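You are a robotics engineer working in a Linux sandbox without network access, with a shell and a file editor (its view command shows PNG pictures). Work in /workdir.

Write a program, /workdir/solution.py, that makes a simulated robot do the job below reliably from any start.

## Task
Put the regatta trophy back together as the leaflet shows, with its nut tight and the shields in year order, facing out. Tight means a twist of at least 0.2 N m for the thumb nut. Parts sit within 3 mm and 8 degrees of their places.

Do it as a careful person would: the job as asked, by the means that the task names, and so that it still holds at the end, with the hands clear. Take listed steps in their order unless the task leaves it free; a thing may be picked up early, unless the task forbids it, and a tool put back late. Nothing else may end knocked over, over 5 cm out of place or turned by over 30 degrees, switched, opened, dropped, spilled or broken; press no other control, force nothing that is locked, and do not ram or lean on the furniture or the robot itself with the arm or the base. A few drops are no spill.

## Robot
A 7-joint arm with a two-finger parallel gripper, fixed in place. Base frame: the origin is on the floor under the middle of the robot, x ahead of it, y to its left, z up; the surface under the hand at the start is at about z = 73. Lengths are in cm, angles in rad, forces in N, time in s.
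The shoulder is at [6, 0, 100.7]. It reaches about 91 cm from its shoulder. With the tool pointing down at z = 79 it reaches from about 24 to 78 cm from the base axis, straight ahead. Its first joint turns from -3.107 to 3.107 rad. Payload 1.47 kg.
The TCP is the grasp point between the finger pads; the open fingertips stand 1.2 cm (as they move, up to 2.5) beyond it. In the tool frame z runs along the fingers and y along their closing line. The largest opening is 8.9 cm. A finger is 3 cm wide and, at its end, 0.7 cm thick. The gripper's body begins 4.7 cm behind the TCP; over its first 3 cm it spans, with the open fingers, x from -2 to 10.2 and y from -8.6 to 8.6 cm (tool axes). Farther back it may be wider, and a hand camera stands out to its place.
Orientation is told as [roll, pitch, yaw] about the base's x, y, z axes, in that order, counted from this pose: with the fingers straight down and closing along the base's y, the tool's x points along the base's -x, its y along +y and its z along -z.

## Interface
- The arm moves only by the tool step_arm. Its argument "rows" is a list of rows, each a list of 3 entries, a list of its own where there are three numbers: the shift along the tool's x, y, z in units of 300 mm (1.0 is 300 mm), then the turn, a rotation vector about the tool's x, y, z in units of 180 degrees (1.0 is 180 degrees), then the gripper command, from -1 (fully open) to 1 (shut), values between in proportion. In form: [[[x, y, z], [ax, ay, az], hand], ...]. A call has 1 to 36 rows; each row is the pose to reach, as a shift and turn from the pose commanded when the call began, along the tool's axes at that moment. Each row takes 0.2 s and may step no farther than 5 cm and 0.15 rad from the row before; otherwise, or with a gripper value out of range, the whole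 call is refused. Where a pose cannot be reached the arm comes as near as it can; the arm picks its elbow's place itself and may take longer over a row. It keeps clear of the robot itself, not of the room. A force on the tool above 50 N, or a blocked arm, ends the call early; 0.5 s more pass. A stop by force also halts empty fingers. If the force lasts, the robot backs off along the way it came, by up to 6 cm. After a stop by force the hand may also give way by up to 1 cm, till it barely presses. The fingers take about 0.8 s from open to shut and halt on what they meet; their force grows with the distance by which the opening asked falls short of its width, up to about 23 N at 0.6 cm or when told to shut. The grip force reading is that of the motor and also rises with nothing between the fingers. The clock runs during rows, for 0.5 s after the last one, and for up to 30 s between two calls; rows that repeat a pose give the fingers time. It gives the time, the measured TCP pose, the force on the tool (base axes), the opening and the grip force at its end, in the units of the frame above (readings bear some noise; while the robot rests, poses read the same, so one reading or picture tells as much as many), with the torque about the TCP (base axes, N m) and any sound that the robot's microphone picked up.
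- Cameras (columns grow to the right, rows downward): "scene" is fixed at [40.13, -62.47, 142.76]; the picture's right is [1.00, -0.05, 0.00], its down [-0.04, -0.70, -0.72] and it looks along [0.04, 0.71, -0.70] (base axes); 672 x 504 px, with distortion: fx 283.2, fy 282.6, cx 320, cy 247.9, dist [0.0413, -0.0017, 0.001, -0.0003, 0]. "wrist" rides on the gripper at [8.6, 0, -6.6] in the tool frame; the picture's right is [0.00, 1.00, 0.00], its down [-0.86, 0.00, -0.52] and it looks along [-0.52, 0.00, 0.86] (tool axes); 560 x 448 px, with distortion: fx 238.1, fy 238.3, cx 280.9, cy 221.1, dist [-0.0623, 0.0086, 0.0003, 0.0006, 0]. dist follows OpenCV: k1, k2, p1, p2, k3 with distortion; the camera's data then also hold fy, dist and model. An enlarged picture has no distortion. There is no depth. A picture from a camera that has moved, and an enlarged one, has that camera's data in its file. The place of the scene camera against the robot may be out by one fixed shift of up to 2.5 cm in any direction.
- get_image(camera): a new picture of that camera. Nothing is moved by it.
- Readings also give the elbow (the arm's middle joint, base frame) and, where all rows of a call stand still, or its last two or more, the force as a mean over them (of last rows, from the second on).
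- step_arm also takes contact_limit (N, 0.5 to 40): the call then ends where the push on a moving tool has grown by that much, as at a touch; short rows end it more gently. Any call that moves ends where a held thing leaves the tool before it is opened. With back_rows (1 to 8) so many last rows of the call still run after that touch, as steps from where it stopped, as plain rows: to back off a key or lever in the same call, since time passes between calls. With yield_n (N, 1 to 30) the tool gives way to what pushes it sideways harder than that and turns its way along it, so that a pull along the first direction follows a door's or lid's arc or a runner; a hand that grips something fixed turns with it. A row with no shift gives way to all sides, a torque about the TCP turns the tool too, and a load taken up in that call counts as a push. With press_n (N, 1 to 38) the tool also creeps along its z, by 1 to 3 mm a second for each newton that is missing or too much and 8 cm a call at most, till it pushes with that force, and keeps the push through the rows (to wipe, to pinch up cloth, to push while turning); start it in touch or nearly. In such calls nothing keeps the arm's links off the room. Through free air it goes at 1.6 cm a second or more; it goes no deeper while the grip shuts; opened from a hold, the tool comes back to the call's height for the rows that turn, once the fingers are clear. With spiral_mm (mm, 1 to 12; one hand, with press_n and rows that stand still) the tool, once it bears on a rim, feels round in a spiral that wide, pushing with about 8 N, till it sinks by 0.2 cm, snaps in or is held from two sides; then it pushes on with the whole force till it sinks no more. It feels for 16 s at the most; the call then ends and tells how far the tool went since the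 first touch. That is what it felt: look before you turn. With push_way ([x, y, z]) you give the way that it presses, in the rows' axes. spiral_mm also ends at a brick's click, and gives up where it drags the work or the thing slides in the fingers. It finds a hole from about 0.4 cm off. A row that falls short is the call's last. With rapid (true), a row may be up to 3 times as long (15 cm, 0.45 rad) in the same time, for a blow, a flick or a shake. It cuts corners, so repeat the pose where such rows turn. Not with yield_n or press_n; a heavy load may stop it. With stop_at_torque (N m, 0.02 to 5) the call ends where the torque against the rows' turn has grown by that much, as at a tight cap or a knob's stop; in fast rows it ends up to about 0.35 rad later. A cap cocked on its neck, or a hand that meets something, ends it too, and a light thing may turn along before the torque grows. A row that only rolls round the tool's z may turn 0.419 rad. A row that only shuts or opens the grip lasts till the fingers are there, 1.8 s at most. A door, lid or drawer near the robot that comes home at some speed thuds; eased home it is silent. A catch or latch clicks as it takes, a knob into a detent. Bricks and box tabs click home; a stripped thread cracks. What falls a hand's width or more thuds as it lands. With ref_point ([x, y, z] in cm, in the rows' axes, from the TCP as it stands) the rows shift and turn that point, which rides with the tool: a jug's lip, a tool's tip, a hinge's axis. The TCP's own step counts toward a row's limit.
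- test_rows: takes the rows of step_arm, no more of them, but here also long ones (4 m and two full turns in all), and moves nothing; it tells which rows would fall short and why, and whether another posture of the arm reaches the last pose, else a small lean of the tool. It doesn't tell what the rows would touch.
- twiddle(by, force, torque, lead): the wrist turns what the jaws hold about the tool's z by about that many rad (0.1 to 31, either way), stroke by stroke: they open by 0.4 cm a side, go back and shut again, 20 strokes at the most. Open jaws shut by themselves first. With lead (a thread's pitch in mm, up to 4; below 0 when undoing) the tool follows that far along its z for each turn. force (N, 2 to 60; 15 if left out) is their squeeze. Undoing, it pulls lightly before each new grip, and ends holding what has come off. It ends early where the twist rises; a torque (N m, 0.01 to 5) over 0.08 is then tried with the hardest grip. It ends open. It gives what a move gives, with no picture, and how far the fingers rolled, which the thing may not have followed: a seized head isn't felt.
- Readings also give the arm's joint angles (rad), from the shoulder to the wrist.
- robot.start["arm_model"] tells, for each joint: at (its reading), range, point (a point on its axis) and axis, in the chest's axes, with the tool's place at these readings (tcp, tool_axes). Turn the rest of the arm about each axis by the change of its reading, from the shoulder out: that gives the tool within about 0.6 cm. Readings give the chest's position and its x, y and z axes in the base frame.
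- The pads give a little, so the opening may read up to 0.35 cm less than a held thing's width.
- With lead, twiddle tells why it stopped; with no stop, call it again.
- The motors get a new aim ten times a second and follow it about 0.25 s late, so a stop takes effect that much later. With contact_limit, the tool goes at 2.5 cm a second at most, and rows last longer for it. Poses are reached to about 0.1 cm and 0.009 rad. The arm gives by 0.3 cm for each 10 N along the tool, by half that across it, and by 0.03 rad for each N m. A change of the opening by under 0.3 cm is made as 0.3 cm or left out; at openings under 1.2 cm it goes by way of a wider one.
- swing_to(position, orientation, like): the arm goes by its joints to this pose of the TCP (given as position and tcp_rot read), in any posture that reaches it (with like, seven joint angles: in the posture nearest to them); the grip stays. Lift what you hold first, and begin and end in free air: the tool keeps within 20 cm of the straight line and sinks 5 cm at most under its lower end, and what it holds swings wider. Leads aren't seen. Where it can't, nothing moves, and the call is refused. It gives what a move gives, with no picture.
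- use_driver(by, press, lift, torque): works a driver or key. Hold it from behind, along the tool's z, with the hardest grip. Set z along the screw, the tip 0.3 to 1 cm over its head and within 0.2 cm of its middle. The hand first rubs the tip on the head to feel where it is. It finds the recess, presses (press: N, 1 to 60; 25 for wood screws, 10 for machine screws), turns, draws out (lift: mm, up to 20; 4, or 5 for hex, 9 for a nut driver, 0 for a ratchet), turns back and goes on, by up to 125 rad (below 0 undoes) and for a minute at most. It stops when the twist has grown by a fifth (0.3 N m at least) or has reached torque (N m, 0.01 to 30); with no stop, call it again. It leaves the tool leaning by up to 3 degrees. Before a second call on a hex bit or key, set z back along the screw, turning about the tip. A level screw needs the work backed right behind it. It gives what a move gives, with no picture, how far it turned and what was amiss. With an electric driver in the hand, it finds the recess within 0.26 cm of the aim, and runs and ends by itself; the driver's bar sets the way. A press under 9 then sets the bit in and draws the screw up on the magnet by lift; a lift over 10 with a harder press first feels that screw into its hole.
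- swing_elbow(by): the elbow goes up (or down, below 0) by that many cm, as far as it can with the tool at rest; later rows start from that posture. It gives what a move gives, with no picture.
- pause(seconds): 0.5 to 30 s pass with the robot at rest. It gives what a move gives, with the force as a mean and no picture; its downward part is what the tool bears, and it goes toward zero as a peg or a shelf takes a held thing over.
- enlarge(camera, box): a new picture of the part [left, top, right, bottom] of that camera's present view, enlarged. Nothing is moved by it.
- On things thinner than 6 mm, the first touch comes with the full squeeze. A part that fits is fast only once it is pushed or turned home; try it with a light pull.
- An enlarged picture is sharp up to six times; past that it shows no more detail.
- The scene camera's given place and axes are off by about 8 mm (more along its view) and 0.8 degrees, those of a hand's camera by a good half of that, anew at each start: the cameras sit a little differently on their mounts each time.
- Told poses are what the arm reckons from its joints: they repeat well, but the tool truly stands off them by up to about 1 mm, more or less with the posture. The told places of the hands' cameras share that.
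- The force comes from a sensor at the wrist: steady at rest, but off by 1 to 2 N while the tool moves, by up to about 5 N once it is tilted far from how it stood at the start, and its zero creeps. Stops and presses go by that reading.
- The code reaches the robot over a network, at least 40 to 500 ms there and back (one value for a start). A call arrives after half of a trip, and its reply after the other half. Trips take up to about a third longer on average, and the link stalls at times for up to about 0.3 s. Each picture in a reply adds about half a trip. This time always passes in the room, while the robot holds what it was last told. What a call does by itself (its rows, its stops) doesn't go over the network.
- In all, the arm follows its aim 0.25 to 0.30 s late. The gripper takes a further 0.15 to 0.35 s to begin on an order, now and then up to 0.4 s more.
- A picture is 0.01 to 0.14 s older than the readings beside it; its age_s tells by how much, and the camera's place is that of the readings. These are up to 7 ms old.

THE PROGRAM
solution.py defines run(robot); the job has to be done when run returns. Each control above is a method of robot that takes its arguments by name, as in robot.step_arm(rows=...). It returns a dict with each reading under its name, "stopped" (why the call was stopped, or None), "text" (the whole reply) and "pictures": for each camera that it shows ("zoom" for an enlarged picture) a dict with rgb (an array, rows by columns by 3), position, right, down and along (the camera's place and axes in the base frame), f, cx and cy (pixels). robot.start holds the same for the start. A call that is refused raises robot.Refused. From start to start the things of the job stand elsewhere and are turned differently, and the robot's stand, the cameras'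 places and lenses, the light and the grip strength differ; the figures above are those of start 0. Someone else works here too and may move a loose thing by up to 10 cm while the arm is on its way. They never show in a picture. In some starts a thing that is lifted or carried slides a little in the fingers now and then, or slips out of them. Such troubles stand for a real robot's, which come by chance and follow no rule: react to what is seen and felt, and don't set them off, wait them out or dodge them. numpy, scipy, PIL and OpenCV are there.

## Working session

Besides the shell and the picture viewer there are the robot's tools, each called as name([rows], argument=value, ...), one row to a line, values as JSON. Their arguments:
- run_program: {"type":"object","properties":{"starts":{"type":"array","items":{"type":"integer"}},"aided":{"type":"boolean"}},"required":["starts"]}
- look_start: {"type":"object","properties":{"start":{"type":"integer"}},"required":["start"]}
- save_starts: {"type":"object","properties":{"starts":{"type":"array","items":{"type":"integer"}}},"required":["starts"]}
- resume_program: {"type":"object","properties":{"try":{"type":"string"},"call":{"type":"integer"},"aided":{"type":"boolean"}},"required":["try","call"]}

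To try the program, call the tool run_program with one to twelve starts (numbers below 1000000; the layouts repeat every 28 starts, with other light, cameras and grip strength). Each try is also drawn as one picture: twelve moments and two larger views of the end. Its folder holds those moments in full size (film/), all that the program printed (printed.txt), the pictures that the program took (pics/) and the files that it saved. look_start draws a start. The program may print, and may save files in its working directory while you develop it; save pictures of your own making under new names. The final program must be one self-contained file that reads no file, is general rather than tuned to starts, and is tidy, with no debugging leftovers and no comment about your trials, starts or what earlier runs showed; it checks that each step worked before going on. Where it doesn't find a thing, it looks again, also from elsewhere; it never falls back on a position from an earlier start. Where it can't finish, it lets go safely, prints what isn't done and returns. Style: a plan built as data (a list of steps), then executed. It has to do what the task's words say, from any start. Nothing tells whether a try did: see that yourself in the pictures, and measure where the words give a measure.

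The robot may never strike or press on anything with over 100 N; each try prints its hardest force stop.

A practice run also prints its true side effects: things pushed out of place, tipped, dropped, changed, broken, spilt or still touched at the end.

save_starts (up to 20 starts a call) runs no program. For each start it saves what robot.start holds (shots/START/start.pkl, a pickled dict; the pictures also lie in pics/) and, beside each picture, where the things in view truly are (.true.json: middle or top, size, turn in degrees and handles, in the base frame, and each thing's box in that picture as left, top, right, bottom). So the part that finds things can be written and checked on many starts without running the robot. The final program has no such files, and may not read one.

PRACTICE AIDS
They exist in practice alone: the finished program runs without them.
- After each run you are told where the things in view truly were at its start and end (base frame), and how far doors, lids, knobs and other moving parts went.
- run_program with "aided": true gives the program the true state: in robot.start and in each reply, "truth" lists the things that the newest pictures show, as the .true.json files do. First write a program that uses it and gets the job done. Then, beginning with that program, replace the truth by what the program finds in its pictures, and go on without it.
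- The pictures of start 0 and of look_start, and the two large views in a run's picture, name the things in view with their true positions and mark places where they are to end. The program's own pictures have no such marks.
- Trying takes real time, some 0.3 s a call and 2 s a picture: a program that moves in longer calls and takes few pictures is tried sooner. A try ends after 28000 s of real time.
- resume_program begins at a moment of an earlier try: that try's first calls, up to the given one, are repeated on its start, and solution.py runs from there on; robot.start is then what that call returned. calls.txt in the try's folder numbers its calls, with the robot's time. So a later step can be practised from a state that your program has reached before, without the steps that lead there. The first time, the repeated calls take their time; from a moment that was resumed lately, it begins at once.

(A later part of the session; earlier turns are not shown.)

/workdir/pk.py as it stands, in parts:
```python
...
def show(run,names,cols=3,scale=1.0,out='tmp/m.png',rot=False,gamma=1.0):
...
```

run_program(starts=[23], aided=true)

```text
start 23: the program ran to its end; ended at 155 s after 80 calls; force stops 0; side effects: none; picture: runs/009_start23/film.png
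truly, at the start (base frame, cm): trophy plinth middle [52.6, 12.4, 80.2], turned 3.0 degrees; round tier middle [49.0, 25.0, 73.9], turned -9.0 degrees; bell foot middle [57.7, 44.2, 73.8], turned -147.0 degrees; column middle [32.0, 44.0, 74.3], turned -15.0 degrees; sea disc middle [46.0, 36.4, 73.6], turned -103.0 degrees; boat hull middle [34.2, 19.9, 74.3], turned -83.0 degrees; mainsail middle [53.3, -14.9, 83.0], turned -102.0 degrees; jib sail middle [51.0, -25.8, 81.3], turned -102.0 degrees; rudder middle [46.5, -18.0, 76.2], turned -102.0 degrees; year shield middle [35.1, -20.2, 76.0], turned -90.0 degrees; year shield middle [35.1, -3.4, 76.0], turned -90.0 degrees; year shield middle [35.1, -25.8, 76.0], turned -90.0 degrees; year shield middle [35.1, -14.6, 76.0], turned -90.0 degrees; year shield middle [35.1, -9.0, 76.0], turned -90.0 degrees; thumb nut middle [56.6, 28.1, 73.7], turned 156.0 degrees; sail block middle [49.5, -18.4, 75.2], turned -102.0 degrees
truly, at the end (base frame, cm): trophy plinth middle [52.6, 12.4, 80.2], turned 3.0 degrees; round tier middle [49.0, 25.0, 73.9], turned -9.0 degrees; bell foot middle [57.7, 44.2, 73.8], turned -147.0 degrees; column middle [32.0, 44.0, 74.3], turned -15.0 degrees; sea disc middle [46.0, 36.4, 73.6], turned -103.0 degrees; boat hull middle [34.2, 19.9, 74.3], turned -83.0 degrees; mainsail middle [53.3, -14.9, 83.1], turned -102.0 degrees; jib sail middle [51.0, -25.8, 81.3], turned -102.0 degrees; rudder middle [46.5, -18.0, 76.2], turned -104.0 degrees; year shield middle [35.1, -20.2, 76.0], turned -90.0 degrees; year shield middle [35.1, -3.3, 76.0], turned -90.0 degrees; year shield middle [35.1, -25.8, 76.0], turned -90.0 degrees; year shield middle [35.1, -14.6, 76.0], turned -90.0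 degrees; year shield middle [35.1, -9.0, 76.0], turned -90.0 degrees; thumb nut middle [56.6, 28.1, 73.7], turned 156.0 degrees; sail block middle [49.5, -18.4, 75.2], turned -102.0 degrees
1.0
grip_force: 24.4
joint angles: [-0.412, 0.11, -0.035, 2.302, -0.002, 0.73, -1.808]
elbow: [13.71, -3.5, 129.2]
joints allow a turn about the tool's z of: [4.887, -1.222]
chest position: [0.0, -0.01, 100.68]
chest axes: [[1.0, 0.0, 0.0], [0.0, 1.0, 0.0], [0.0, 0.0, 1.0]]
stopped in row 6: the force on the tool changed by as much as was asked; the commanded pose now lies on the row's line, as far along as the tool got
jib 0.29 20.9 [-0.3, -0.1, -0.3]
[-0.3, -0.2, -0.5] 0.29 None
short 0.3397057550292584 0.005751026121426208 clock: 113.2
position: [38.33, 34.01, 108.08]
tcp_rot: [-0.421, 0.002, -2.311]
ft_force: [0.2, 0.0, -0.3]
mean force: [0.07, 0.69, -0.28]
wrist_torque: [-0.01, 0.01, 0.0]
width: 0.29
grip_force: 21.3
joint angles: [0.047, 0.012, 0.562, 1.74, 0.405, 1.494, -0.276]
elbow: [10.69, 3.0, 129.89]
joints allow a turn about the tool's z of: [3.316, -2.793]
chest position: [0.0, -0.01, 100.68]
chest axes: [[1.0, 0.0, 0.0], [0.0, 1.0, 0.0], [0.0, 0.0, 1.0]]
STOP stopped in row 11: the force on the tool changed by as much as was asked; the commanded pose now lies on the row's line, as far along as the tool got
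clock: 123.5
position: [50.62, -27.85, 83.9]
tcp_rot: [-0.003, -0.003, -1.787]
ft_force: [0.0, 0.1, 0.3]
wrist_torque: [0.03, -0.04, 0.01]
width: 0.29
grip_force: 22.0
joint angles: [-0.506, 0.344, -0.054, 1.984, 0.019, 0.815, -1.925]
elbow: [18.79, -7.39, 126.49]
joints allow a turn about the tool's z of: [5.585, -1.222]
chest position: [0.0, -0.01, 100.68]
chest axes: [[1.0, 0.0, 0.0], [0.0, 1.0, 0.0], [0.0, 0.0, 1.0]]
stopped in row 11: the force on the tool changed by as much as was asked; the commanded pose now lies on the row's line, as far along as the tool got
main 0.6 23.2 [-0.3, -0.2, -0.2]
[-0.3, -0.2, -0.6] 0.6 None
STOP stopped in row 11: the force on the tool changed by as much as was asked; the commanded pose now lies on the row's line, as far along as the tool got
clock: 150.9
position: [54.02, -11.76, 87.7]
tcp_rot: [-0.002, 0.002, -1.774]
ft_force: [-0.6, 0.1, 0.3]
wrist_torque: [0.03, -0.01, 0.01]
width: 0.6
grip_force: 22.9
joint angles: [-0.244, 0.19, 0.003, 2.079, 0.002, 0.874, -1.609]
elbow: [16.39, -2.6, 128.5]
joints allow a turn about the tool's z of: [4.712, -1.396]
chest position: [0.0, -0.01, 100.68]
chest axes: [[1.0, 0.0, 0.0], [0.0, 1.0, 0.0], [0.0, 0.0, 1.0]]
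stopped in row 11: the force on the tool changed by as much as was asked; the commanded pose now lies on the row's line, as far along as the tool got
```

```bash
cd /workdir; ls; ls runs; ls runs/009_start23; cat runs/009_start23/printed.txt | head -60; cat pk.py meas.py montage.py
```

```text
base.py
dev_arm.py
dump.py
lib.py
meas.py
montage.py
pics
pk.py
runs
shots
solution.py
src
start0
t1.py
t2.py
tmp
002_start1
004_start0
005_start0
006_start1
006_start10
006_start11
006_start17
006_start2
006_start23
006_start4
006_start8
007_start24
008_start24
009_start23
calls.txt
film
film.png
g0.pkl
g1.pkl
g2.pkl
g3.pkl
g4.pkl
jib.pkl
jib_w.pkl
main.pkl
main_w.pkl
pics
printed.txt
rudder.pkl
rudder_w.pkl
shield.pkl
shield_w.pkl
solution.py
shield 0.4 21.3 [0.0, -0.6, -0.1]
[0.0, -0.1, -0.6] 0.4 None
STOP stopped in row 7: the force on the tool changed by as much as was asked; the commanded pose now lies on the row's line, as far along as the tool got
clock: 62.3
position: [35.19, -3.36, 79.04]
tcp_rot: [-0.009, -0.007, -1.569]
ft_force: [0.0, -0.2, -0.1]
wrist_torque: [-0.01, 0.0, 0.01]
width: 0.4
grip_force: 21.7
joint angles: [-0.098, -0.206, -0.017, 2.862, -0.023, 0.492, -1.667]
elbow: [5.1, -0.0, 130.52]
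joints allow a turn about the tool's z of: [5.585, -1.571]
chest position: [0.0, -0.01, 100.68]
chest axes: [[1.0, 0.0, 0.0], [0.0, 1.0, 0.0], [0.0, 0.0, 1.0]]
stopped in row 7: the force on the tool changed by as much as was asked; the commanded pose now lies on the row's line, as far along as the tool got
rudder 1.0 23.9 [-0.2, 0.9, -0.3]
[-0.4, -0.2, -0.9] 1.0 None
STOP stopped in row 6: the force on the tool changed by as much as was asked; the commanded pose now lies on the row's line, as far along as the tool got
clock: 92.6
position: [46.24, -19.33, 84.16]
tcp_rot: [-0.002, -0.005, -1.779]
ft_force: [-0.3, 0.8, -0.1]
wrist_torque: [0.09, -0.04, 0.0]
width: 1.0
grip_force: 24.4
joint angles: [-0.412, 0.11, -0.035, 2.302, -0.002, 0.73, -1.808]
elbow: [13.71, -3.5, 129.2]
joints allow a turn about the tool's z of: [4.887, -1.222]
chest position: [0.0, -0.01, 100.68]
chest axes: [[1.0, 0.0, 0.0], [0.0, 1.0, 0.0], [0.0, 0.0, 1.0]]
stopped in row 6: the force on the tool changed by as much as was asked; the commanded pose now lies on the row's line, as far along as the tool got
jib 0.29 20.9 [-0.3, -0.1, -0.3]
[-0.3, -0.2, -0.5] 0.29 None
short 0.3397057550292584 0.005751026121426208 clock: 113.2
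position: [38.33, 34.01, 108.08]
tcp_rot: [-0.421, 0.002, -2.311]
ft_force: [0.2, 0.0, -0.3]
mean force: [0.07, 0.69, -0.28]
wrist_torque: [-0.01, 0.01, 0.0]
width: 0.29
grip_force: 21.3
joint angles: [0.047, 0.012, 0.562, 1.74, 0.405, 1.494, -0.276]
elbow: [10.69, 3.0, 129.89]
joints allow a turn about the tool's z of: [3.316, -2.793]
chest position: [0.0, -0.01, 100.68]
chest axes: [[1.0, 0.0, 0.0], [0.0, 1.0, 0.0], [0.0, 0.0, 1.0]]
STOP stopped in row 11: the force on the tool changed by as much as was asked; the commanded pose now lies on the row's line, as far along as the tool got
clock: 123.5
position: [50.62, -27.85, 83.9]
tcp_rot: [-0.003, -0.003, -1.787]
ft_force: [0.0, 0.1, 0.3]
wrist_torque: [0.03, -0.04, 0.01]
width: 0.29
grip_force: 22.0
joint angles: [-0.506, 0.344, -0.054, 1.984, 0.019, 0.815, -1.925]
elbow: [18.79, -7.39, 126.49]
joints allow a turn about the tool's z of: [5.585, -1.222]
chest position: [0.0, -0.01, 100.68]
chest axes: [[1.0, 0.0, 0.0], [0.0, 1.0, 0.0], [0.0, 0.0, 1.0]]
import pickle, cv2, numpy as np, sys
from montage import montage
def load(f):
    d=pickle.load(open(f,'rb')); return d
def img(f):
    d=load(f); p=list(d['pictures'].values())[0]; return np.ascontiguousarray(p['rgb'][...,::-1])
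def show(run,names,cols=3,scale=1.0,out='tmp/m.png',rot=False,gamma=1.0):
    ims=[]
    for n in names:
        i=img(f'{run}/{n}.pkl')
        if rot: i=cv2.rotate(i,cv2.ROTATE_180)
        i=((i/255.)**gamma*255).astype(np.uint8)
        cv2.putText(i,n,(4,14),0,0.5,(0,255,255),1); ims.append(i)
    montage(ims,cols,out,scale)
import numpy as np, cv2, pickle
from scipy.spatial.transform import Rotation as Rot
from scipy.optimize import least_squares
def pic(f):
    d=pickle.load(open(f,'rb')); return list(d['pictures'].values())[0]
def cam(p,m=np.zeros(6)):
    R=np.array([p['right'],p['down'],p['along']]); u,_,v=np.linalg.svd(R); R=u@v
    return p['position']+R.T@m[:3], Rot.from_rotvec(m[3:]).as_matrix().T@R
def proj(p,X,m=np.zeros(6)):
    C,R=cam(p,m); q=(np.atleast_2d(X)-C)@R.T
    return q[:,:2]/q[:,2:]*p['f']+[p['cx'],p['cy']]
def ray(p,uv,m=np.zeros(6)):
    C,R=cam(p,m); uv=np.atleast_2d(uv).astype(float)
    return C,np.c_[(uv-[p['cx'],p['cy']])/p['f'],np.ones(len(uv))]@R
def onplane(p,uv,P0,n,m=np.zeros(6)):
    C,d=ray(p,uv,m); n=np.array(n,float); return C+d*(((np.array(P0)-C)@n)/(d@n))[:,None]
def ortho(p,P0,ex,ey,xr,yr,res,m=np.zeros(6),grid=1.0,gamma=0.8):
    xs=np.arange(xr[0],xr[1],res); ys=np.arange(yr[1],yr[0],-res)
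    X=np.array(P0)+xs[None,:,None]*np.array(ex)+ys[:,None,None]*np.array(ey)
    uv=proj(p,X.reshape(-1,3),m).reshape(len(ys),len(xs),2).astype(np.float32)
    o=cv2.remap(np.ascontiguousarray(p['rgb'][...,::-1]),uv[...,0],uv[...,1],cv2.INTER_CUBIC)
    o=((o/255.)**gamma*255).astype(np.uint8)
    if grid:
        g=o.copy()
        for x in np.arange(np.ceil(xr[0]/grid)*grid,xr[1],grid):
            i=int(round((x-xr[0])/res)); cv2.line(g,(i,0),(i,o.shape[0]),(255,255,0),1); cv2.putText(o,f'{x:g}',(i+2,12),0,0.4,(0,255,0),1)
        for y in np.arange(np.ceil(yr[0]/grid)*grid,yr[1],grid):
            i=int(round((yr[1]-y)/res)); cv2.line(g,(0,i),(o.shape[1],i),(255,255,0),1); cv2.putText(o,f'{y:g}',(2,i-2),0,0.4,(0,255,0),1)
        o=cv2.addWeighted(o,0.75,g,0.25,0)
    return o
import sys, cv2, numpy as np
def montage(files, cols, out, scale=1.0):
    ims=[cv2.imread(f) if isinstance(f,str) else f for f in files]
    ims=[cv2.resize(i,None,fx=scale,fy=scale,interpolation=cv2.INTER_AREA if scale<1 else cv2.INTER_CUBIC) for i in ims]
    h=max(i.shape[0] for i in ims); w=max(i.shape[1] for i in ims)
    rows=(len(ims)+cols-1)//cols
    M=np.zeros((rows*h,cols*w,3),np.uint8)
    for k,i in enumerate(ims):
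        r,c=divmod(k,cols); M[r*h:r*h+i.shape[0],c*w:c*w+i.shape[1]]=i
    cv2.imwrite(out,M)
if __name__=='__main__':
    montage(sys.argv[4:],int(sys.argv[2]),sys.argv[1],float(sys.argv[3]))
```

```bash
cd /workdir; cat src/a_head.py src/b_arm.py src/c_shape.py src/e_view.py; cat lib.py dev_arm.py
```

```text
"""Puts the regatta trophy back together, step by step as its leaflet shows.

Lengths are in cm, angles in rad, forces in N.  A pose is a 4 x 4 matrix.
"""
import cv2
import numpy as np
from scipy.optimize import least_squares
from scipy.spatial import ConvexHull
from scipy.spatial.transform import Rotation

TABLE = 73.0
UP = np.array([0.0, 0.0, 1.0])


class Trouble(Exception):
    """Something did not go as planned."""


# ---------------------------------------------------------------- poses

def pose(position=(0, 0, 0), turn=(0, 0, 0)):
    """The pose with this position and this rotation vector."""
    T = np.eye(4)
    T[:3, :3] = cv2.Rodrigues(np.array(turn, float))[0]
    T[:3, 3] = position
    return T


def upright(x, y, z, yaw=0.0):
    return pose((x, y, z), (0, 0, yaw))


def inverse(T):
    out = np.eye(4)
    out[:3, :3] = T[:3, :3].T
    out[:3, 3] = -T[:3, :3].T @ T[:3, 3]
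    return out


def apply(T, points):
    return np.asarray(points, float) @ T[:3, :3].T + T[:3, 3]


def turn_of(T):
    return Rotation.from_matrix(T[:3, :3]).as_rotvec()


def yaw_of(T):
    return float(np.arctan2(-T[0, 1], T[1, 1]))


def raised(T, height):
    return pose((0, 0, height)) @ T


def wrap(angle):
    return (angle + np.pi) % (2 * np.pi) - np.pi


def unit(v):
    return v / np.maximum(np.linalg.norm(v, axis=-1, keepdims=True), 1e-12)


def gap_between(A, B):
    """Distance and angle from one pose to another."""
    D = inverse(A) @ B
    return float(np.linalg.norm(D[:3, 3])), float(np.linalg.norm(turn_of(D)))


DOWNWARD = pose(turn=(0, np.pi, 0))


def tool_pose(position, yaw, lean=0.0):
    """The tool pointing down; a lean above 0 lifts the side that bears the camera."""
    return upright(*position, yaw) @ pose(turn=(0, lean, 0)) @ DOWNWARD


# ---------------------------------------------------------------- the arm

class Linkage:
    """Forward and inverse kinematics from the robot's own description."""

    def __init__(self, start):
        model = start["arm_model"]
        chest = np.array(start["chest position"], float)
        self.rest = np.array(model["at"])
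        self.limits = np.array(model["range"])
        self.points = np.array(model["point"]) + chest
        self.axes = unit(np.array(model["axis"]))
        self.tool = np.eye(4)
        self.tool[:3, :3] = Rotation.from_matrix(np.array(model["tool_axes"]).T).as_matrix()
        self.tool[:3, 3] = np.array(model["tcp"]) + chest
        self.shoulder = self.points[0]

    def forward(self, angles):
        """The tool's pose, and a point and the direction of each joint's axis."""
        R, t = np.eye(3), np.zeros(3)
        points, axes = np.empty((7, 3)), np.empty((7, 3))
        for i, change in enumerate(angles - self.rest):
            points[i], axes[i] = R @ self.points[i] + t, R @ self.axes[i]
            step = cv2.Rodrigues(axes[i] * change)[0]
            R, t = step @ R, step @ (t - points[i]) + points[i]
        T = np.eye(4)
        T[:3, :3], T[:3, 3] = R, t
        return T @ self.tool, points, axes

    def bearing(self, position):
        return float(np.arctan2(position[1] - self.shoulder[1], position[0] - self.shoulder[0]))

    def radius(self, position):
        return float(np.hypot(*(position[:2] - self.shoulder[:2])))

    def solve(self, T, swivel=0.0, near=None):
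        """Joint angles for a pose, elbow up, with the third joint at swivel; or None."""
        if near is None:
            wrist = T[:3, 3] - 24 * T[:3, 2]
            heading = self.bearing(wrist)
            stretch = np.clip((self.radius(wrist) - 42) / 30, -0.6, 0.9)
            near = [heading - swivel, 0.7 * stretch, swivel, 2.1 - 1.4 * stretch, 0, 1.2,
                    wrap(heading - yaw_of(T) - np.pi)]
        angles = np.array(near, float)
        angles[2] = swivel
        free = [0, 1, 3, 4, 5, 6]
        for _ in range(30):
            now, points, axes = self.forward(angles)
            miss = np.r_[(T[:3, 3] - now[:3, 3]) / 30, cv2.Rodrigues(T[:3, :3] @ now[:3, :3].T)[0].ravel()]
            if np.linalg.norm(miss) < 1e-3:
                angles[6] = wrap(angles[6])
                return angles
            J = np.c_[np.cross(axes, now[:3, 3] - points) / 30, axes].T[:, free]
            step = np.linalg.solve(J.T @ J + 1e-4 * np.eye(6), J.T @ miss)
            angles[free] += step * min(1.0, 0.5 / np.abs(step).max())
        return None

    def ease(self, angles):
        """How far a posture stays from the joints' ends, full stretch and a straight wrist."""
        if angles is None:
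            return -1.0
        room = np.minimum(angles - self.limits[:, 0], self.limits[:, 1] - angles)
        return float(min(room.min(), angles[3] - 0.35, angles[5] - 0.1))


# ---------------------------------------------------------------- shapes

def box(x, y, z):
    """Corners of a box; each argument is a range, or half of a width about zero."""
    x, y, z = [r if np.ndim(r) else (-r, r) for r in (x, y, z)]
    return np.array([(a, b, c) for a in x for b in y for c in z], float)


def circle(radius, z, count=48):
    a = (np.arange(count) + 0.5) * 2 * np.pi / count
    return np.c_[radius * np.cos(a), radius * np.sin(a), np.full(count, z)]


def turned(*profile, count=48):
    """A solid of revolution about z through these (radius, height) pairs."""
    return np.vstack([circle(radius, z, count) for radius, z in profile])


def plate(outline, half_thickness):
    """A plate in the x-z plane."""
    return np.array([(x, y, z) for x, z in outline for y in (-half_thickness, half_thickness)], float)


def oblong(x, y, half_x, half_y, z):
    return np.array([(x + a * half_x, y + b * half_y, z) for a, b in ((-1, -1), (1, -1), (1, 1), (-1, 1))])


class Shape:
    """Convex solids and closed lines drawn on them, with points along all their edges."""

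    def __init__(self, solids, marks=(), spacing=0.25):
        self.corners = [np.array(points, float) for points in solids]
        self.planes, edges = [], []
        for points in self.corners:
            hull = ConvexHull(points)
            self.planes.append(np.unique(hull.equations.round(5), axis=0))
            normals = hull.equations[:, :3]
            for i, (face, beside) in enumerate(zip(hull.simplices, hull.neighbors)):
                for k, j in enumerate(beside):
                    bend = normals[i] @ normals[j]
                    if j > i and bend < 0.9998:
                        a, b = points[np.delete(face, k)]
                        edges.append((a, b, normals[i], normals[j], bend < 0.93))
        for loop, normal in marks:
            edges += [(a, b, normal, normal, True) for a, b in zip(loop, np.roll(loop, -1, axis=0))]
        rows = []
        for a, b, first, second, sharp in edges:
            length = np.linalg.norm(b - a)
            count = max(1, round(length / spacing))
            rows += [np.r_[a + (b - a) * (k + 0.5) / count, (b - a) / length, first, second, sharp,
                           length / count / spacing] for k in range(count)]
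        rows = np.array(rows)
        self.points, self.along, self.first, self.second = np.split(rows[:, :12], 4, axis=1)
        self.sharp, self.share = rows[:, 12] > 0, np.minimum(rows[:, 13], 1.0)
        self.spacing = spacing

    def hides(self, points, eye, margin=-0.02):
        """Which of these points lie behind the shape as seen from the eye (shape's frame)."""
        hidden = np.zeros(len(points), bool)
        for planes in self.planes:
            start = points @ planes[:, :3].T + planes[:, 3] - margin
            rate = (eye - points) @ planes[:, :3].T
            rate[np.abs(rate) < 1e-9] = 1e-9
            enter = np.where(rate < 0, -start / rate, 0.0).max(axis=1)
            leave = np.where(rate > 0, -start / rate, 1.0).min(axis=1)
            hidden |= np.maximum(enter, 0.0) < np.minimum(leave, 1.0)
        return hidden

    def seen_from(self, eye):
        """Indices of the edge points that show from the eye (shape's frame)."""
        sight = unit(eye - self.points)
        a, b = (sight * self.first).sum(1), (sight * self.second).sum(1)
        index = np.flatnonzero(np.where(self.sharp, np.maximum(a, b) > 0.02, a * b < 0))
        return index[~self.hides(self.points[index], eye)]

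    def distance(self, points):
        """A lower bound of the points' distance to the shape (shape's frame)."""
        return min((points @ planes[:, :3].T + planes[:, 3]).max(axis=1).min() for planes in self.planes)


# ---------------------------------------------------------------- pictures

class View:
    """A picture with its camera, and the shapes known to stand in the way of the sight."""

    def __init__(self, picture, screens=()):
        self.rgb = np.ascontiguousarray(picture["rgb"])
        self.tone = cv2.GaussianBlur(np.log(self.rgb.astype(np.float32) + 25), (0, 0), 0.8)
        self.focal = np.array([picture["f"], picture.get("fy", picture["f"])])
        self.centre = np.array([picture["cx"], picture["cy"]])
        self.dist = picture.get("dist")
        self.told = np.eye(4)
        axes = np.array([picture["right"], picture["down"], picture["along"]]).T
        self.told[:3, :3] = Rotation.from_matrix(axes).as_matrix()
        self.told[:3, 3] = picture["position"]
        self.camera = self.told
        self.screens = list(screens)

    @property
    def eye(self):
        return self.camera[:3, 3]

    def project(self, points, camera=None):
        q = apply(inverse(self.camera if camera is None else camera), points)
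        flat = q[..., :2] / np.maximum(q[..., 2:], 0.3 * np.abs(q[..., :2]).max(-1, keepdims=True) + 1e-6)
        if self.dist is not None:
            r2 = (flat ** 2).sum(-1, keepdims=True)
            flat = flat * (1 + self.dist[0] * r2 + self.dist[1] * r2 ** 2)
        return flat * self.focal + self.centre

    def shows(self, points, border=3):
        """Which of these points are in the picture with nothing known before them."""
        pixels = self.project(points)
        free = ((pixels >= border) & (pixels <= np.array(self.rgb.shape[1::-1]) - 1 - border)).all(1)
        for shape, T, margin in self.screens:
            back = inverse(T)
            free[free] = ~shape.hides(apply(back, points[free]), apply(back, self.eye), margin)
        return free

    def pixel_size(self, point):
        return float(np.linalg.norm(np.asarray(point) - self.eye) / self.focal[0])

    def read(self, image, pixels):
        pixels = pixels.astype(np.float32)
        return cv2.remap(image, pixels[..., 0], pixels[..., 1], cv2.INTER_LINEAR,
                         borderMode=cv2.BORDER_REPLICATE)

    def colours(self, points):
        """The colours at those of the points that show."""
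        points = points[self.shows(points)]
        if not len(points):
            return np.zeros((0, 3))
        return self.read(self.rgb, self.project(points)[None])[0].astype(float)

    def outline(self, shape, T):
        """The shape's edge points that show, with their pixels and their normals in the picture."""
        index = shape.seen_from(apply(inverse(T), self.eye))
        index = index[self.shows(apply(T, shape.points[index]))]
        pixels = self.project(apply(T, shape.points[index]))
        along = self.project(apply(T, shape.points[index] + 0.01 * shape.along[index])) - pixels
        return index, pixels, unit(along)[:, ::-1] * (1, -1)

    def edges_near(self, pixels, normals, reach):
        """For each pixel, how far along its normal the likeliest edge lies, and how clear it is."""
        offsets = np.arange(-int(2 * reach) - 2, int(2 * reach) + 2.1, 0.5)
        sideways = normals[:, ::-1] * (1, -1)
        line = pixels[:, None] + offsets[None, :, None] * normals[:, None]
        profile = sum(self.read(self.tone, line + s * sideways[:, None]) for s in (-2, 0, 2)) / 3
        slope = np.linalg.norm(profile[:, 4:] - profile[:, :-4], axis=2) / 2
        offsets = offsets[2:-2]
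        before, here, after = slope[:, :-2], slope[:, 1:-1], slope[:, 2:]
        strength = here ** 2 / (here ** 2 + EDGE ** 2)
        merit = ((here >= before) & (here > after)) * strength * here ** 0.25 \
            * np.exp(-0.5 * (offsets[1:-1] / reach) ** 2)
        rows, best = np.arange(len(pixels)), merit.argmax(1)
        a, b, c = before[rows, best], here[rows, best], after[rows, best]
        fine = 0.25 * (a - c) / np.minimum(a - 2 * b + c, -1e-9)
        return offsets[1:-1][best] + np.clip(fine, -0.25, 0.25), strength[rows, best] * (merit[rows, best] > 0)


EDGE = 0.03


def fit(sights, place, slack, reaches=(5, 3, 2, 1.5, 1.5)):
    """Lays model edges on picture edges.

    sights is a list of (view, shape).  place(x, k) gives the poses of the camera and of the
    shape of sight k for the unknowns x, and slack is how far each unknown may stray from 0.
    Gives the unknowns and, for each sight, the share of its edges that were found.
    """
    slack = np.array(slack, float)
    x, support = np.zeros(len(slack)), [0.0] * len(sights)
    for reach in reaches:
        normal, pull = np.diag(1 / slack ** 2), -x / slack ** 2
        for k, (view, shape) in enumerate(sights):
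            view.camera, T = place(x, k)
            index, pixels, normals = view.outline(shape, T)
            if len(index) < 4:
                support[k] = 0.0
                continue
            offset, clear = view.edges_near(pixels, normals, reach)
            J = np.empty((len(index), len(x)))
            for j, nudge in enumerate(np.eye(len(x)) * 1e-4):
                camera, moved = place(x + nudge, k)
                shift = view.project(apply(moved, shape.points[index]), camera) - pixels
                J[:, j] = (shift * normals).sum(1) / 1e-4
            share = shape.share[index]
            weight = share * clear / (1 + (offset / reach) ** 2) ** 2 / (4 + reach ** 2)
            normal += J.T @ (J * weight[:, None])
            pull += J.T @ (weight * offset)
            support[k] = float((share * clear * np.exp(-0.5 * (offset / 1.5) ** 2)).sum() / share.sum())
        x = x + np.linalg.solve(normal, pull)
    for k, (view, _) in enumerate(sights):
        view.camera = place(x, k)[0]
    return x, support

import glob, pickle, os, time
for f in sorted(glob.glob('/workdir/src/[a-h]_*.py')): exec(compile(open(f).read(),f,'exec'))
from montage import montage
np.set_printoptions(precision=3,suppress=True,linewidth=170)
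def load(f): return pickle.load(open(f,'rb'))
def vw(f):
    d=load(f); v=View(list(d['pictures'].values())[0]); v.rep=d; return v
def draw(v,items,scale=1.0,gamma=0.75):
    im=((v.rgb[...,::-1]/255.)**gamma*255).astype(np.uint8)
    im=cv2.resize(im,None,fx=scale,fy=scale,interpolation=cv2.INTER_CUBIC)
    for shape,T in items:
        idx,px,n=v.outline(shape,T)
        if not len(idx): continue
        off,cl=v.edges_near(px,n,1.5)
        for p,o,c in zip(px,off,cl):
            q=(p+0.5)*scale-0.5
            cv2.circle(im,(int(round(q[0]*16)),int(round(q[1]*16))),12,(0,255,0) if abs(o)<1.5 and c>0.4 else (255,0,255),-1,cv2.LINE_AA,4)
    return im
from scipy.spatial import cKDTree
def dimfit(views,build,dims,dslack,place,slack,reaches=(8,5,3,2,1.5,1.5,1,1),x0=None):
    """views list; build(dims dict)->Shape ; place(x,k)->camera,T"""
    keys=[k for k in dims if dslack.get(k,0)>0]; d0=np.array([dims[k] for k in keys]); n=len(slack)
    sl=np.r_[slack,[dslack[k] for k in keys]]; x=np.zeros(len(sl))
    if x0 is not None: x[:n]=x0
    mk=lambda x:build({**dims,**dict(zip(keys,d0+x[n:]))})
    for reach in reaches:
        S=mk(x); D=[]
        for j in range(len(keys)):
            e=x.copy(); e[n+j]+=1e-3; S2=mk(e); i=cKDTree(S2.points).query(S.points)[1]; d=(S2.points[i]-S.points)/1e-3; d[np.linalg.norm(d,axis=1)>5]=0; D.append(d)
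        N=np.diag(1/sl**2); b=-x/sl**2; sup=[]; rms=[]
        for k,v in enumerate(views):
            v.camera,T=place(x[:n],k); idx,px,nr=v.outline(S,T)
            if len(idx)<4: sup.append(0); continue
            off,cl=v.edges_near(px,nr,reach); J=np.zeros((len(idx),len(x)))
            for j in range(n):
                e=x[:n].copy(); e[j]+=1e-4; c,T2=place(e,k); J[:,j]=((v.project(apply(T2,S.points[idx]),c)-px)*nr).sum(1)/1e-4
            for j in range(len(keys)): J[:,n+j]=((v.project(apply(T,S.points[idx]+1e-3*D[j][idx]))-px)*nr).sum(1)/1e-3
            w=S.share[idx]*cl/(1+(off/reach)**2)**2/(1+reach**2)
            N+=J.T@(J*w[:,None]); b+=J.T@(w*off); sup.append((cl*np.exp(-0.5*(off/1.5)**2)).mean())
        x=x+np.linalg.solve(N,b)
    sd=np.sqrt(np.diag(np.linalg.inv(N)))
    print(' '.join(f'{k}={d0[j]+x[n+j]:.3f}({sd[n+j]:.3f})' for j,k in enumerate(keys))); print('support',np.round(sup,2))
    return x[:n],mk(x)
M24=np.array([-0.604,-0.105,1.165,-0.007,0.004,0.009])
def simple(names,build,dims,ds,T0,m=M24,tilt=1e-5,reaches=(10,6,4,3,3,2,2,1.5,1.5,1),out='tmp/m.png',showk=None,cols=3,zs=0.1):
    views=[vw(n+'.pkl') for n in names]
    grp=[tuple(np.round(v.told[:3,3],0)) for v in views]; g=sorted(set(grp)); gi=[g.index(a) for a in grp]
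    def place(x,k):
        e=x[6+6*gi[k]:12+6*gi[k]]
        return views[k].told@pose(m[:3]+e[:3],m[3:]+e[3:]),T0@pose(x[:3],x[3:6])
    slack=np.r_[0.2,0.2,zs,tilt,tilt,0.02,np.tile([0.03]*3+[0.001]*3,len(g))]
    x,S=dimfit(views,build,dims,ds,place,slack,reaches)
    print('pose',x[:3],np.degrees(x[3:6]))
    ims=[draw(views[k],[(S,place(x,k)[1])]) for k in (showk or range(len(views)))]
    if out: montage(ims,cols,out)
    return ims

import pickle
MOUNT=np.eye(4); MOUNT[:3,3]=[8.6,0,-6.6]; _a=unit(np.array([-0.5164,0,0.8563])); MOUNT[:3,:3]=np.array([[0,1,0],[-_a[2],0,_a[0]],_a]).T
def look_pose(target,dist,yaw,lean,up=0.2):
    T=tool_pose((0,0,0),yaw,lean); c=T@MOUNT
    d=c[:3,:3]@np.array([0,-np.sin(up),np.cos(up)])
    T[:3,3]=np.array(target)-dist*d-c[:3,3]
    return T
class Dev:
    def __init__(s,robot):
        s.r=robot; s.last=robot.start; s.hand=-1.; s.k=Linkage(robot.start) if 'arm_model' in robot.start else None; s.T={}; s.take(robot.start)
    def take(s,rep):
        cur={}
        for t in rep.get('truth') or []: cur.setdefault(t['name'],[]).append(t)
        s.T.update(cur)
    @property
    def pose(s):
        T=np.eye(4); T[:3,:3]=Rotation.from_euler('xyz',s.last['tcp_rot']).as_matrix(); T=T@DOWNWARD; T[:3,3]=s.last['position']; return T
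    def path(s,poses,hold=0,**kw):
        poses=list(poses)+[poses[-1]]*hold
        while poses:
            A=inverse(s.pose)
            rows=[[list((A@T)[:3,3]/30),list(turn_of(A@T)/np.pi),s.hand] for T in poses[:20]]
            s.last=s.r.step_arm(rows=rows,**kw); poses=poses[20:]
            if s.last['stopped']: print('STOP',s.last['stopped']); break
        return s.last
    def line(s,T,hand=None,step=4.2,hold=0,**kw):
        if hand is not None: s.hand=hand
        A=s.pose; d,a=gap_between(A,T); n=max(1,int(np.ceil(max(d/step,a/0.13))))
        D=inverse(A)@T
        r=s.path([A@pose(D[:3,3]*k/n,turn_of(D)*k/n) for k in range(1,n+1)],hold,**kw)
        d,a=gap_between(s.pose,T)
        if (d>0.3 or a>0.02) and not r['stopped']: print('short',d,a,r['text'])
        return r
    def swing(s,T):
        q=s.k.solve(T)
        if s.k.ease(q)<0.03: print('no ik',T[:3,3],q); return False
        try: s.last=s.r.swing_to(position=list(T[:3,3]),orientation=list(Rotation.from_matrix((T@DOWNWARD)[:3,:3]).as_euler('xyz')),like=list(q))
        except s.r.Refused as e: print('refused',e); return False
        return True
    def travel(s,T,z=104):
        if s.k.ease(s.k.solve(T))<0.05: print('no ik',T[:3,3]); return False
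        if s.pose[2,3]<z-0.5: s.line(raised(s.pose,z-s.pose[2,3]))
        if not s.swing(raised(T,max(0,z-T[2,3]))): return False
        s.line(T,hold=2); return True
    def save(s,rep,name):
        s.take(rep); d=dict(s.last); d.update(rep); pickle.dump(d,open(name+'.pkl','wb'))
    def pic(s,name,cam='wrist'):
        rep=s.r.get_image(camera=cam); s.save(rep,name); return rep
    def zoom(s,name,box,cam='wrist'):
        rep=s.r.enlarge(camera=cam,box=[int(b) for b in box]); s.save(rep,name); return rep
    def zoom_at(s,name,X,half,cam='wrist'):
        p=s.r.start['pictures'][cam]; H,W=p['rgb'].shape[:2]
        q=apply(inverse(s.pose@MOUNT),X) if cam=='wrist' else np.array([p['right'],p['down'],p['along']])@(np.array(X)-p['position'])
        x=q[:2]/q[2]; r2=x@x; u,v=x*(1+p['dist'][0]*r2+p['dist'][1]*r2*r2)*p['f']+[p['cx'],p['cy']]
        w=max(W/12,p['f']*half/q[2]); w=min(w,W/2); h=w*H/W
        u=np.clip(u,w,W-w); v=np.clip(v,h,H-h)
        return s.zoom(name,[u-w,v-h,u+w,v+h],cam)
    def truth(s,n,i=0):
        t=s.T[n][i]; return upright(*t['centre'],np.radians(t['yaw']))
```

```bash
cd /workdir; python -c "
from pk import *
show('runs/009_start23',['g0','g1','g2','g3','g4'],3,1.0,'tmp/m.png',gamma=0.8)
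show('runs/009_start23',['shield','rudder','jib','main','shield_w','rudder_w','jib_w','main_w'],4,0.8,'tmp/m2.png',gamma=0.8)
"; cat runs/009_start23/solution.py | tail -60
```

```text
        q=s.k.solve(T)
        if s.k.ease(q)<0.03: print('no ik',T[:3,3],q); return False
        try: s.last=s.r.swing_to(position=list(T[:3,3]),orientation=list(Rotation.from_matrix((T@DOWNWARD)[:3,:3]).as_euler('xyz')),like=list(q))
        except s.r.Refused as e: print('refused',e); return False
        return True
    def travel(s,T,z=104):
        if s.k.ease(s.k.solve(T))<0.05: print('no ik',T[:3,3]); return False
        if s.pose[2,3]<z-0.5: s.line(raised(s.pose,z-s.pose[2,3]))
        if not s.swing(raised(T,max(0,z-T[2,3]))): return False
        s.line(T,hold=2); return True
    def save(s,rep,name):
        s.take(rep); d=dict(s.last); d.update(rep); pickle.dump(d,open(name+'.pkl','wb'))
    def pic(s,name,cam='wrist'):
        rep=s.r.get_image(camera=cam); s.save(rep,name); return rep
    def zoom(s,name,box,cam='wrist'):
        rep=s.r.enlarge(camera=cam,box=[int(b) for b in box]); s.save(rep,name); return rep
    def zoom_at(s,name,X,half,cam='wrist'):
        p=s.r.start['pictures'][cam]; H,W=p['rgb'].shape[:2]
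        q=apply(inverse(s.pose@MOUNT),X) if cam=='wrist' else np.array([p['right'],p['down'],p['along']])@(np.array(X)-p['position'])
        x=q[:2]/q[2]; r2=x@x; u,v=x*(1+p['dist'][0]*r2+p['dist'][1]*r2*r2)*p['f']+[p['cx'],p['cy']]
        w=max(W/12,p['f']*half/q[2]); w=min(w,W/2); h=w*H/W
        u=np.clip(u,w,W-w); v=np.clip(v,h,H-h)
        return s.zoom(name,[u-w,v-h,u+w,v+h],cam)
    def truth(s,n,i=0):
        t=s.T[n][i]; return upright(*t['centre'],np.radians(t['yaw']))
def tip(w): return 1.2+np.sqrt(5.5**2-(w/2-0.9)**2)-4.204
def run(robot):
    a=Dev(robot)
    a.line(raised(a.pose,6))
    sc=robot.start['pictures']['scene']
    X=np.array([38,34,108.])
    d=unit(X-sc['position']); ya=np.arctan2(d[1],d[0]); el=np.arcsin(-d[2])
    def side(sign):
        y=d*sign; x=unit(np.cross(y,-UP)); z=np.cross(x,y); T=np.eye(4); T[:3,:3]=np.c_[x,y,z]; T[:3,3]=X; return T
    def front(sign):
        x=d*sign; y=unit(np.cross(-UP,x)); z=np.cross(x,y); T=np.eye(4); T[:3,:3]=np.c_[x,y,z]; T[:3,3]=X; return T
    for j,(T,hand) in enumerate([(side(1),-1),(front(1),-1),(front(1),0.8),(front(-1),0.8),(side(-1),0.8)]):
        if not a.travel(T): continue
        a.line(T,hand=hand,hold=7)
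        a.zoom_at(f'g{j}',apply(T,[0,0,-7]),17,'scene')
    def show(name,G,lift):
        a.hand=0.3
        assert a.travel(raised(G,8))
        a.line(G,step=2,hold=2)
        a.line(G,hand=1,hold=5); print(name,a.last['width'],a.last['grip_force'],a.last['ft_force'])
        G2=a.pose
        r=a.line(raised(G2,lift),step=1,hold=2); print(r['ft_force'],r['width'],r['stopped'])
        a.zoom(name+'_w',[200,160,360,330])
        a.line(raised(G2,108-G2[2,3]))
        q=a.last['joint angles']; back=a.pose
        T=min([side(1),side(-1)],key=lambda T:gap_between(T,back)[1])
        a.line(T,hold=2)
        a.zoom_at(name,apply(T,[0,0,4]),9,'scene')
        a.line(back); a.line(raised(G2,lift),hold=2)
        r=a.line(raised(G2,-0.3),step=0.5,contact_limit=5); print(r['text'])
        a.line(a.pose,hand=0.3,hold=4); a.line(raised(a.pose,14))
    S=a.truth('year shield',1); show('shield',tool_pose(apply(S,[0,0,2.2-1.6+2.45]),yaw_of(S)),3)
    S=a.truth('rudder'); show('rudder',tool_pose(apply(S,[1.3,0,1.2+0.3+2.5]),yaw_of(S)),6)
    S=a.truth('jib sail'); show('jib',tool_pose(apply(S,[2.0,0,6.1-3.5]),yaw_of(S)),5)
    S=a.truth('mainsail'); show('main',tool_pose(apply(S,[-3.2,0,8.2-3.5]),yaw_of(S)),5)
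```

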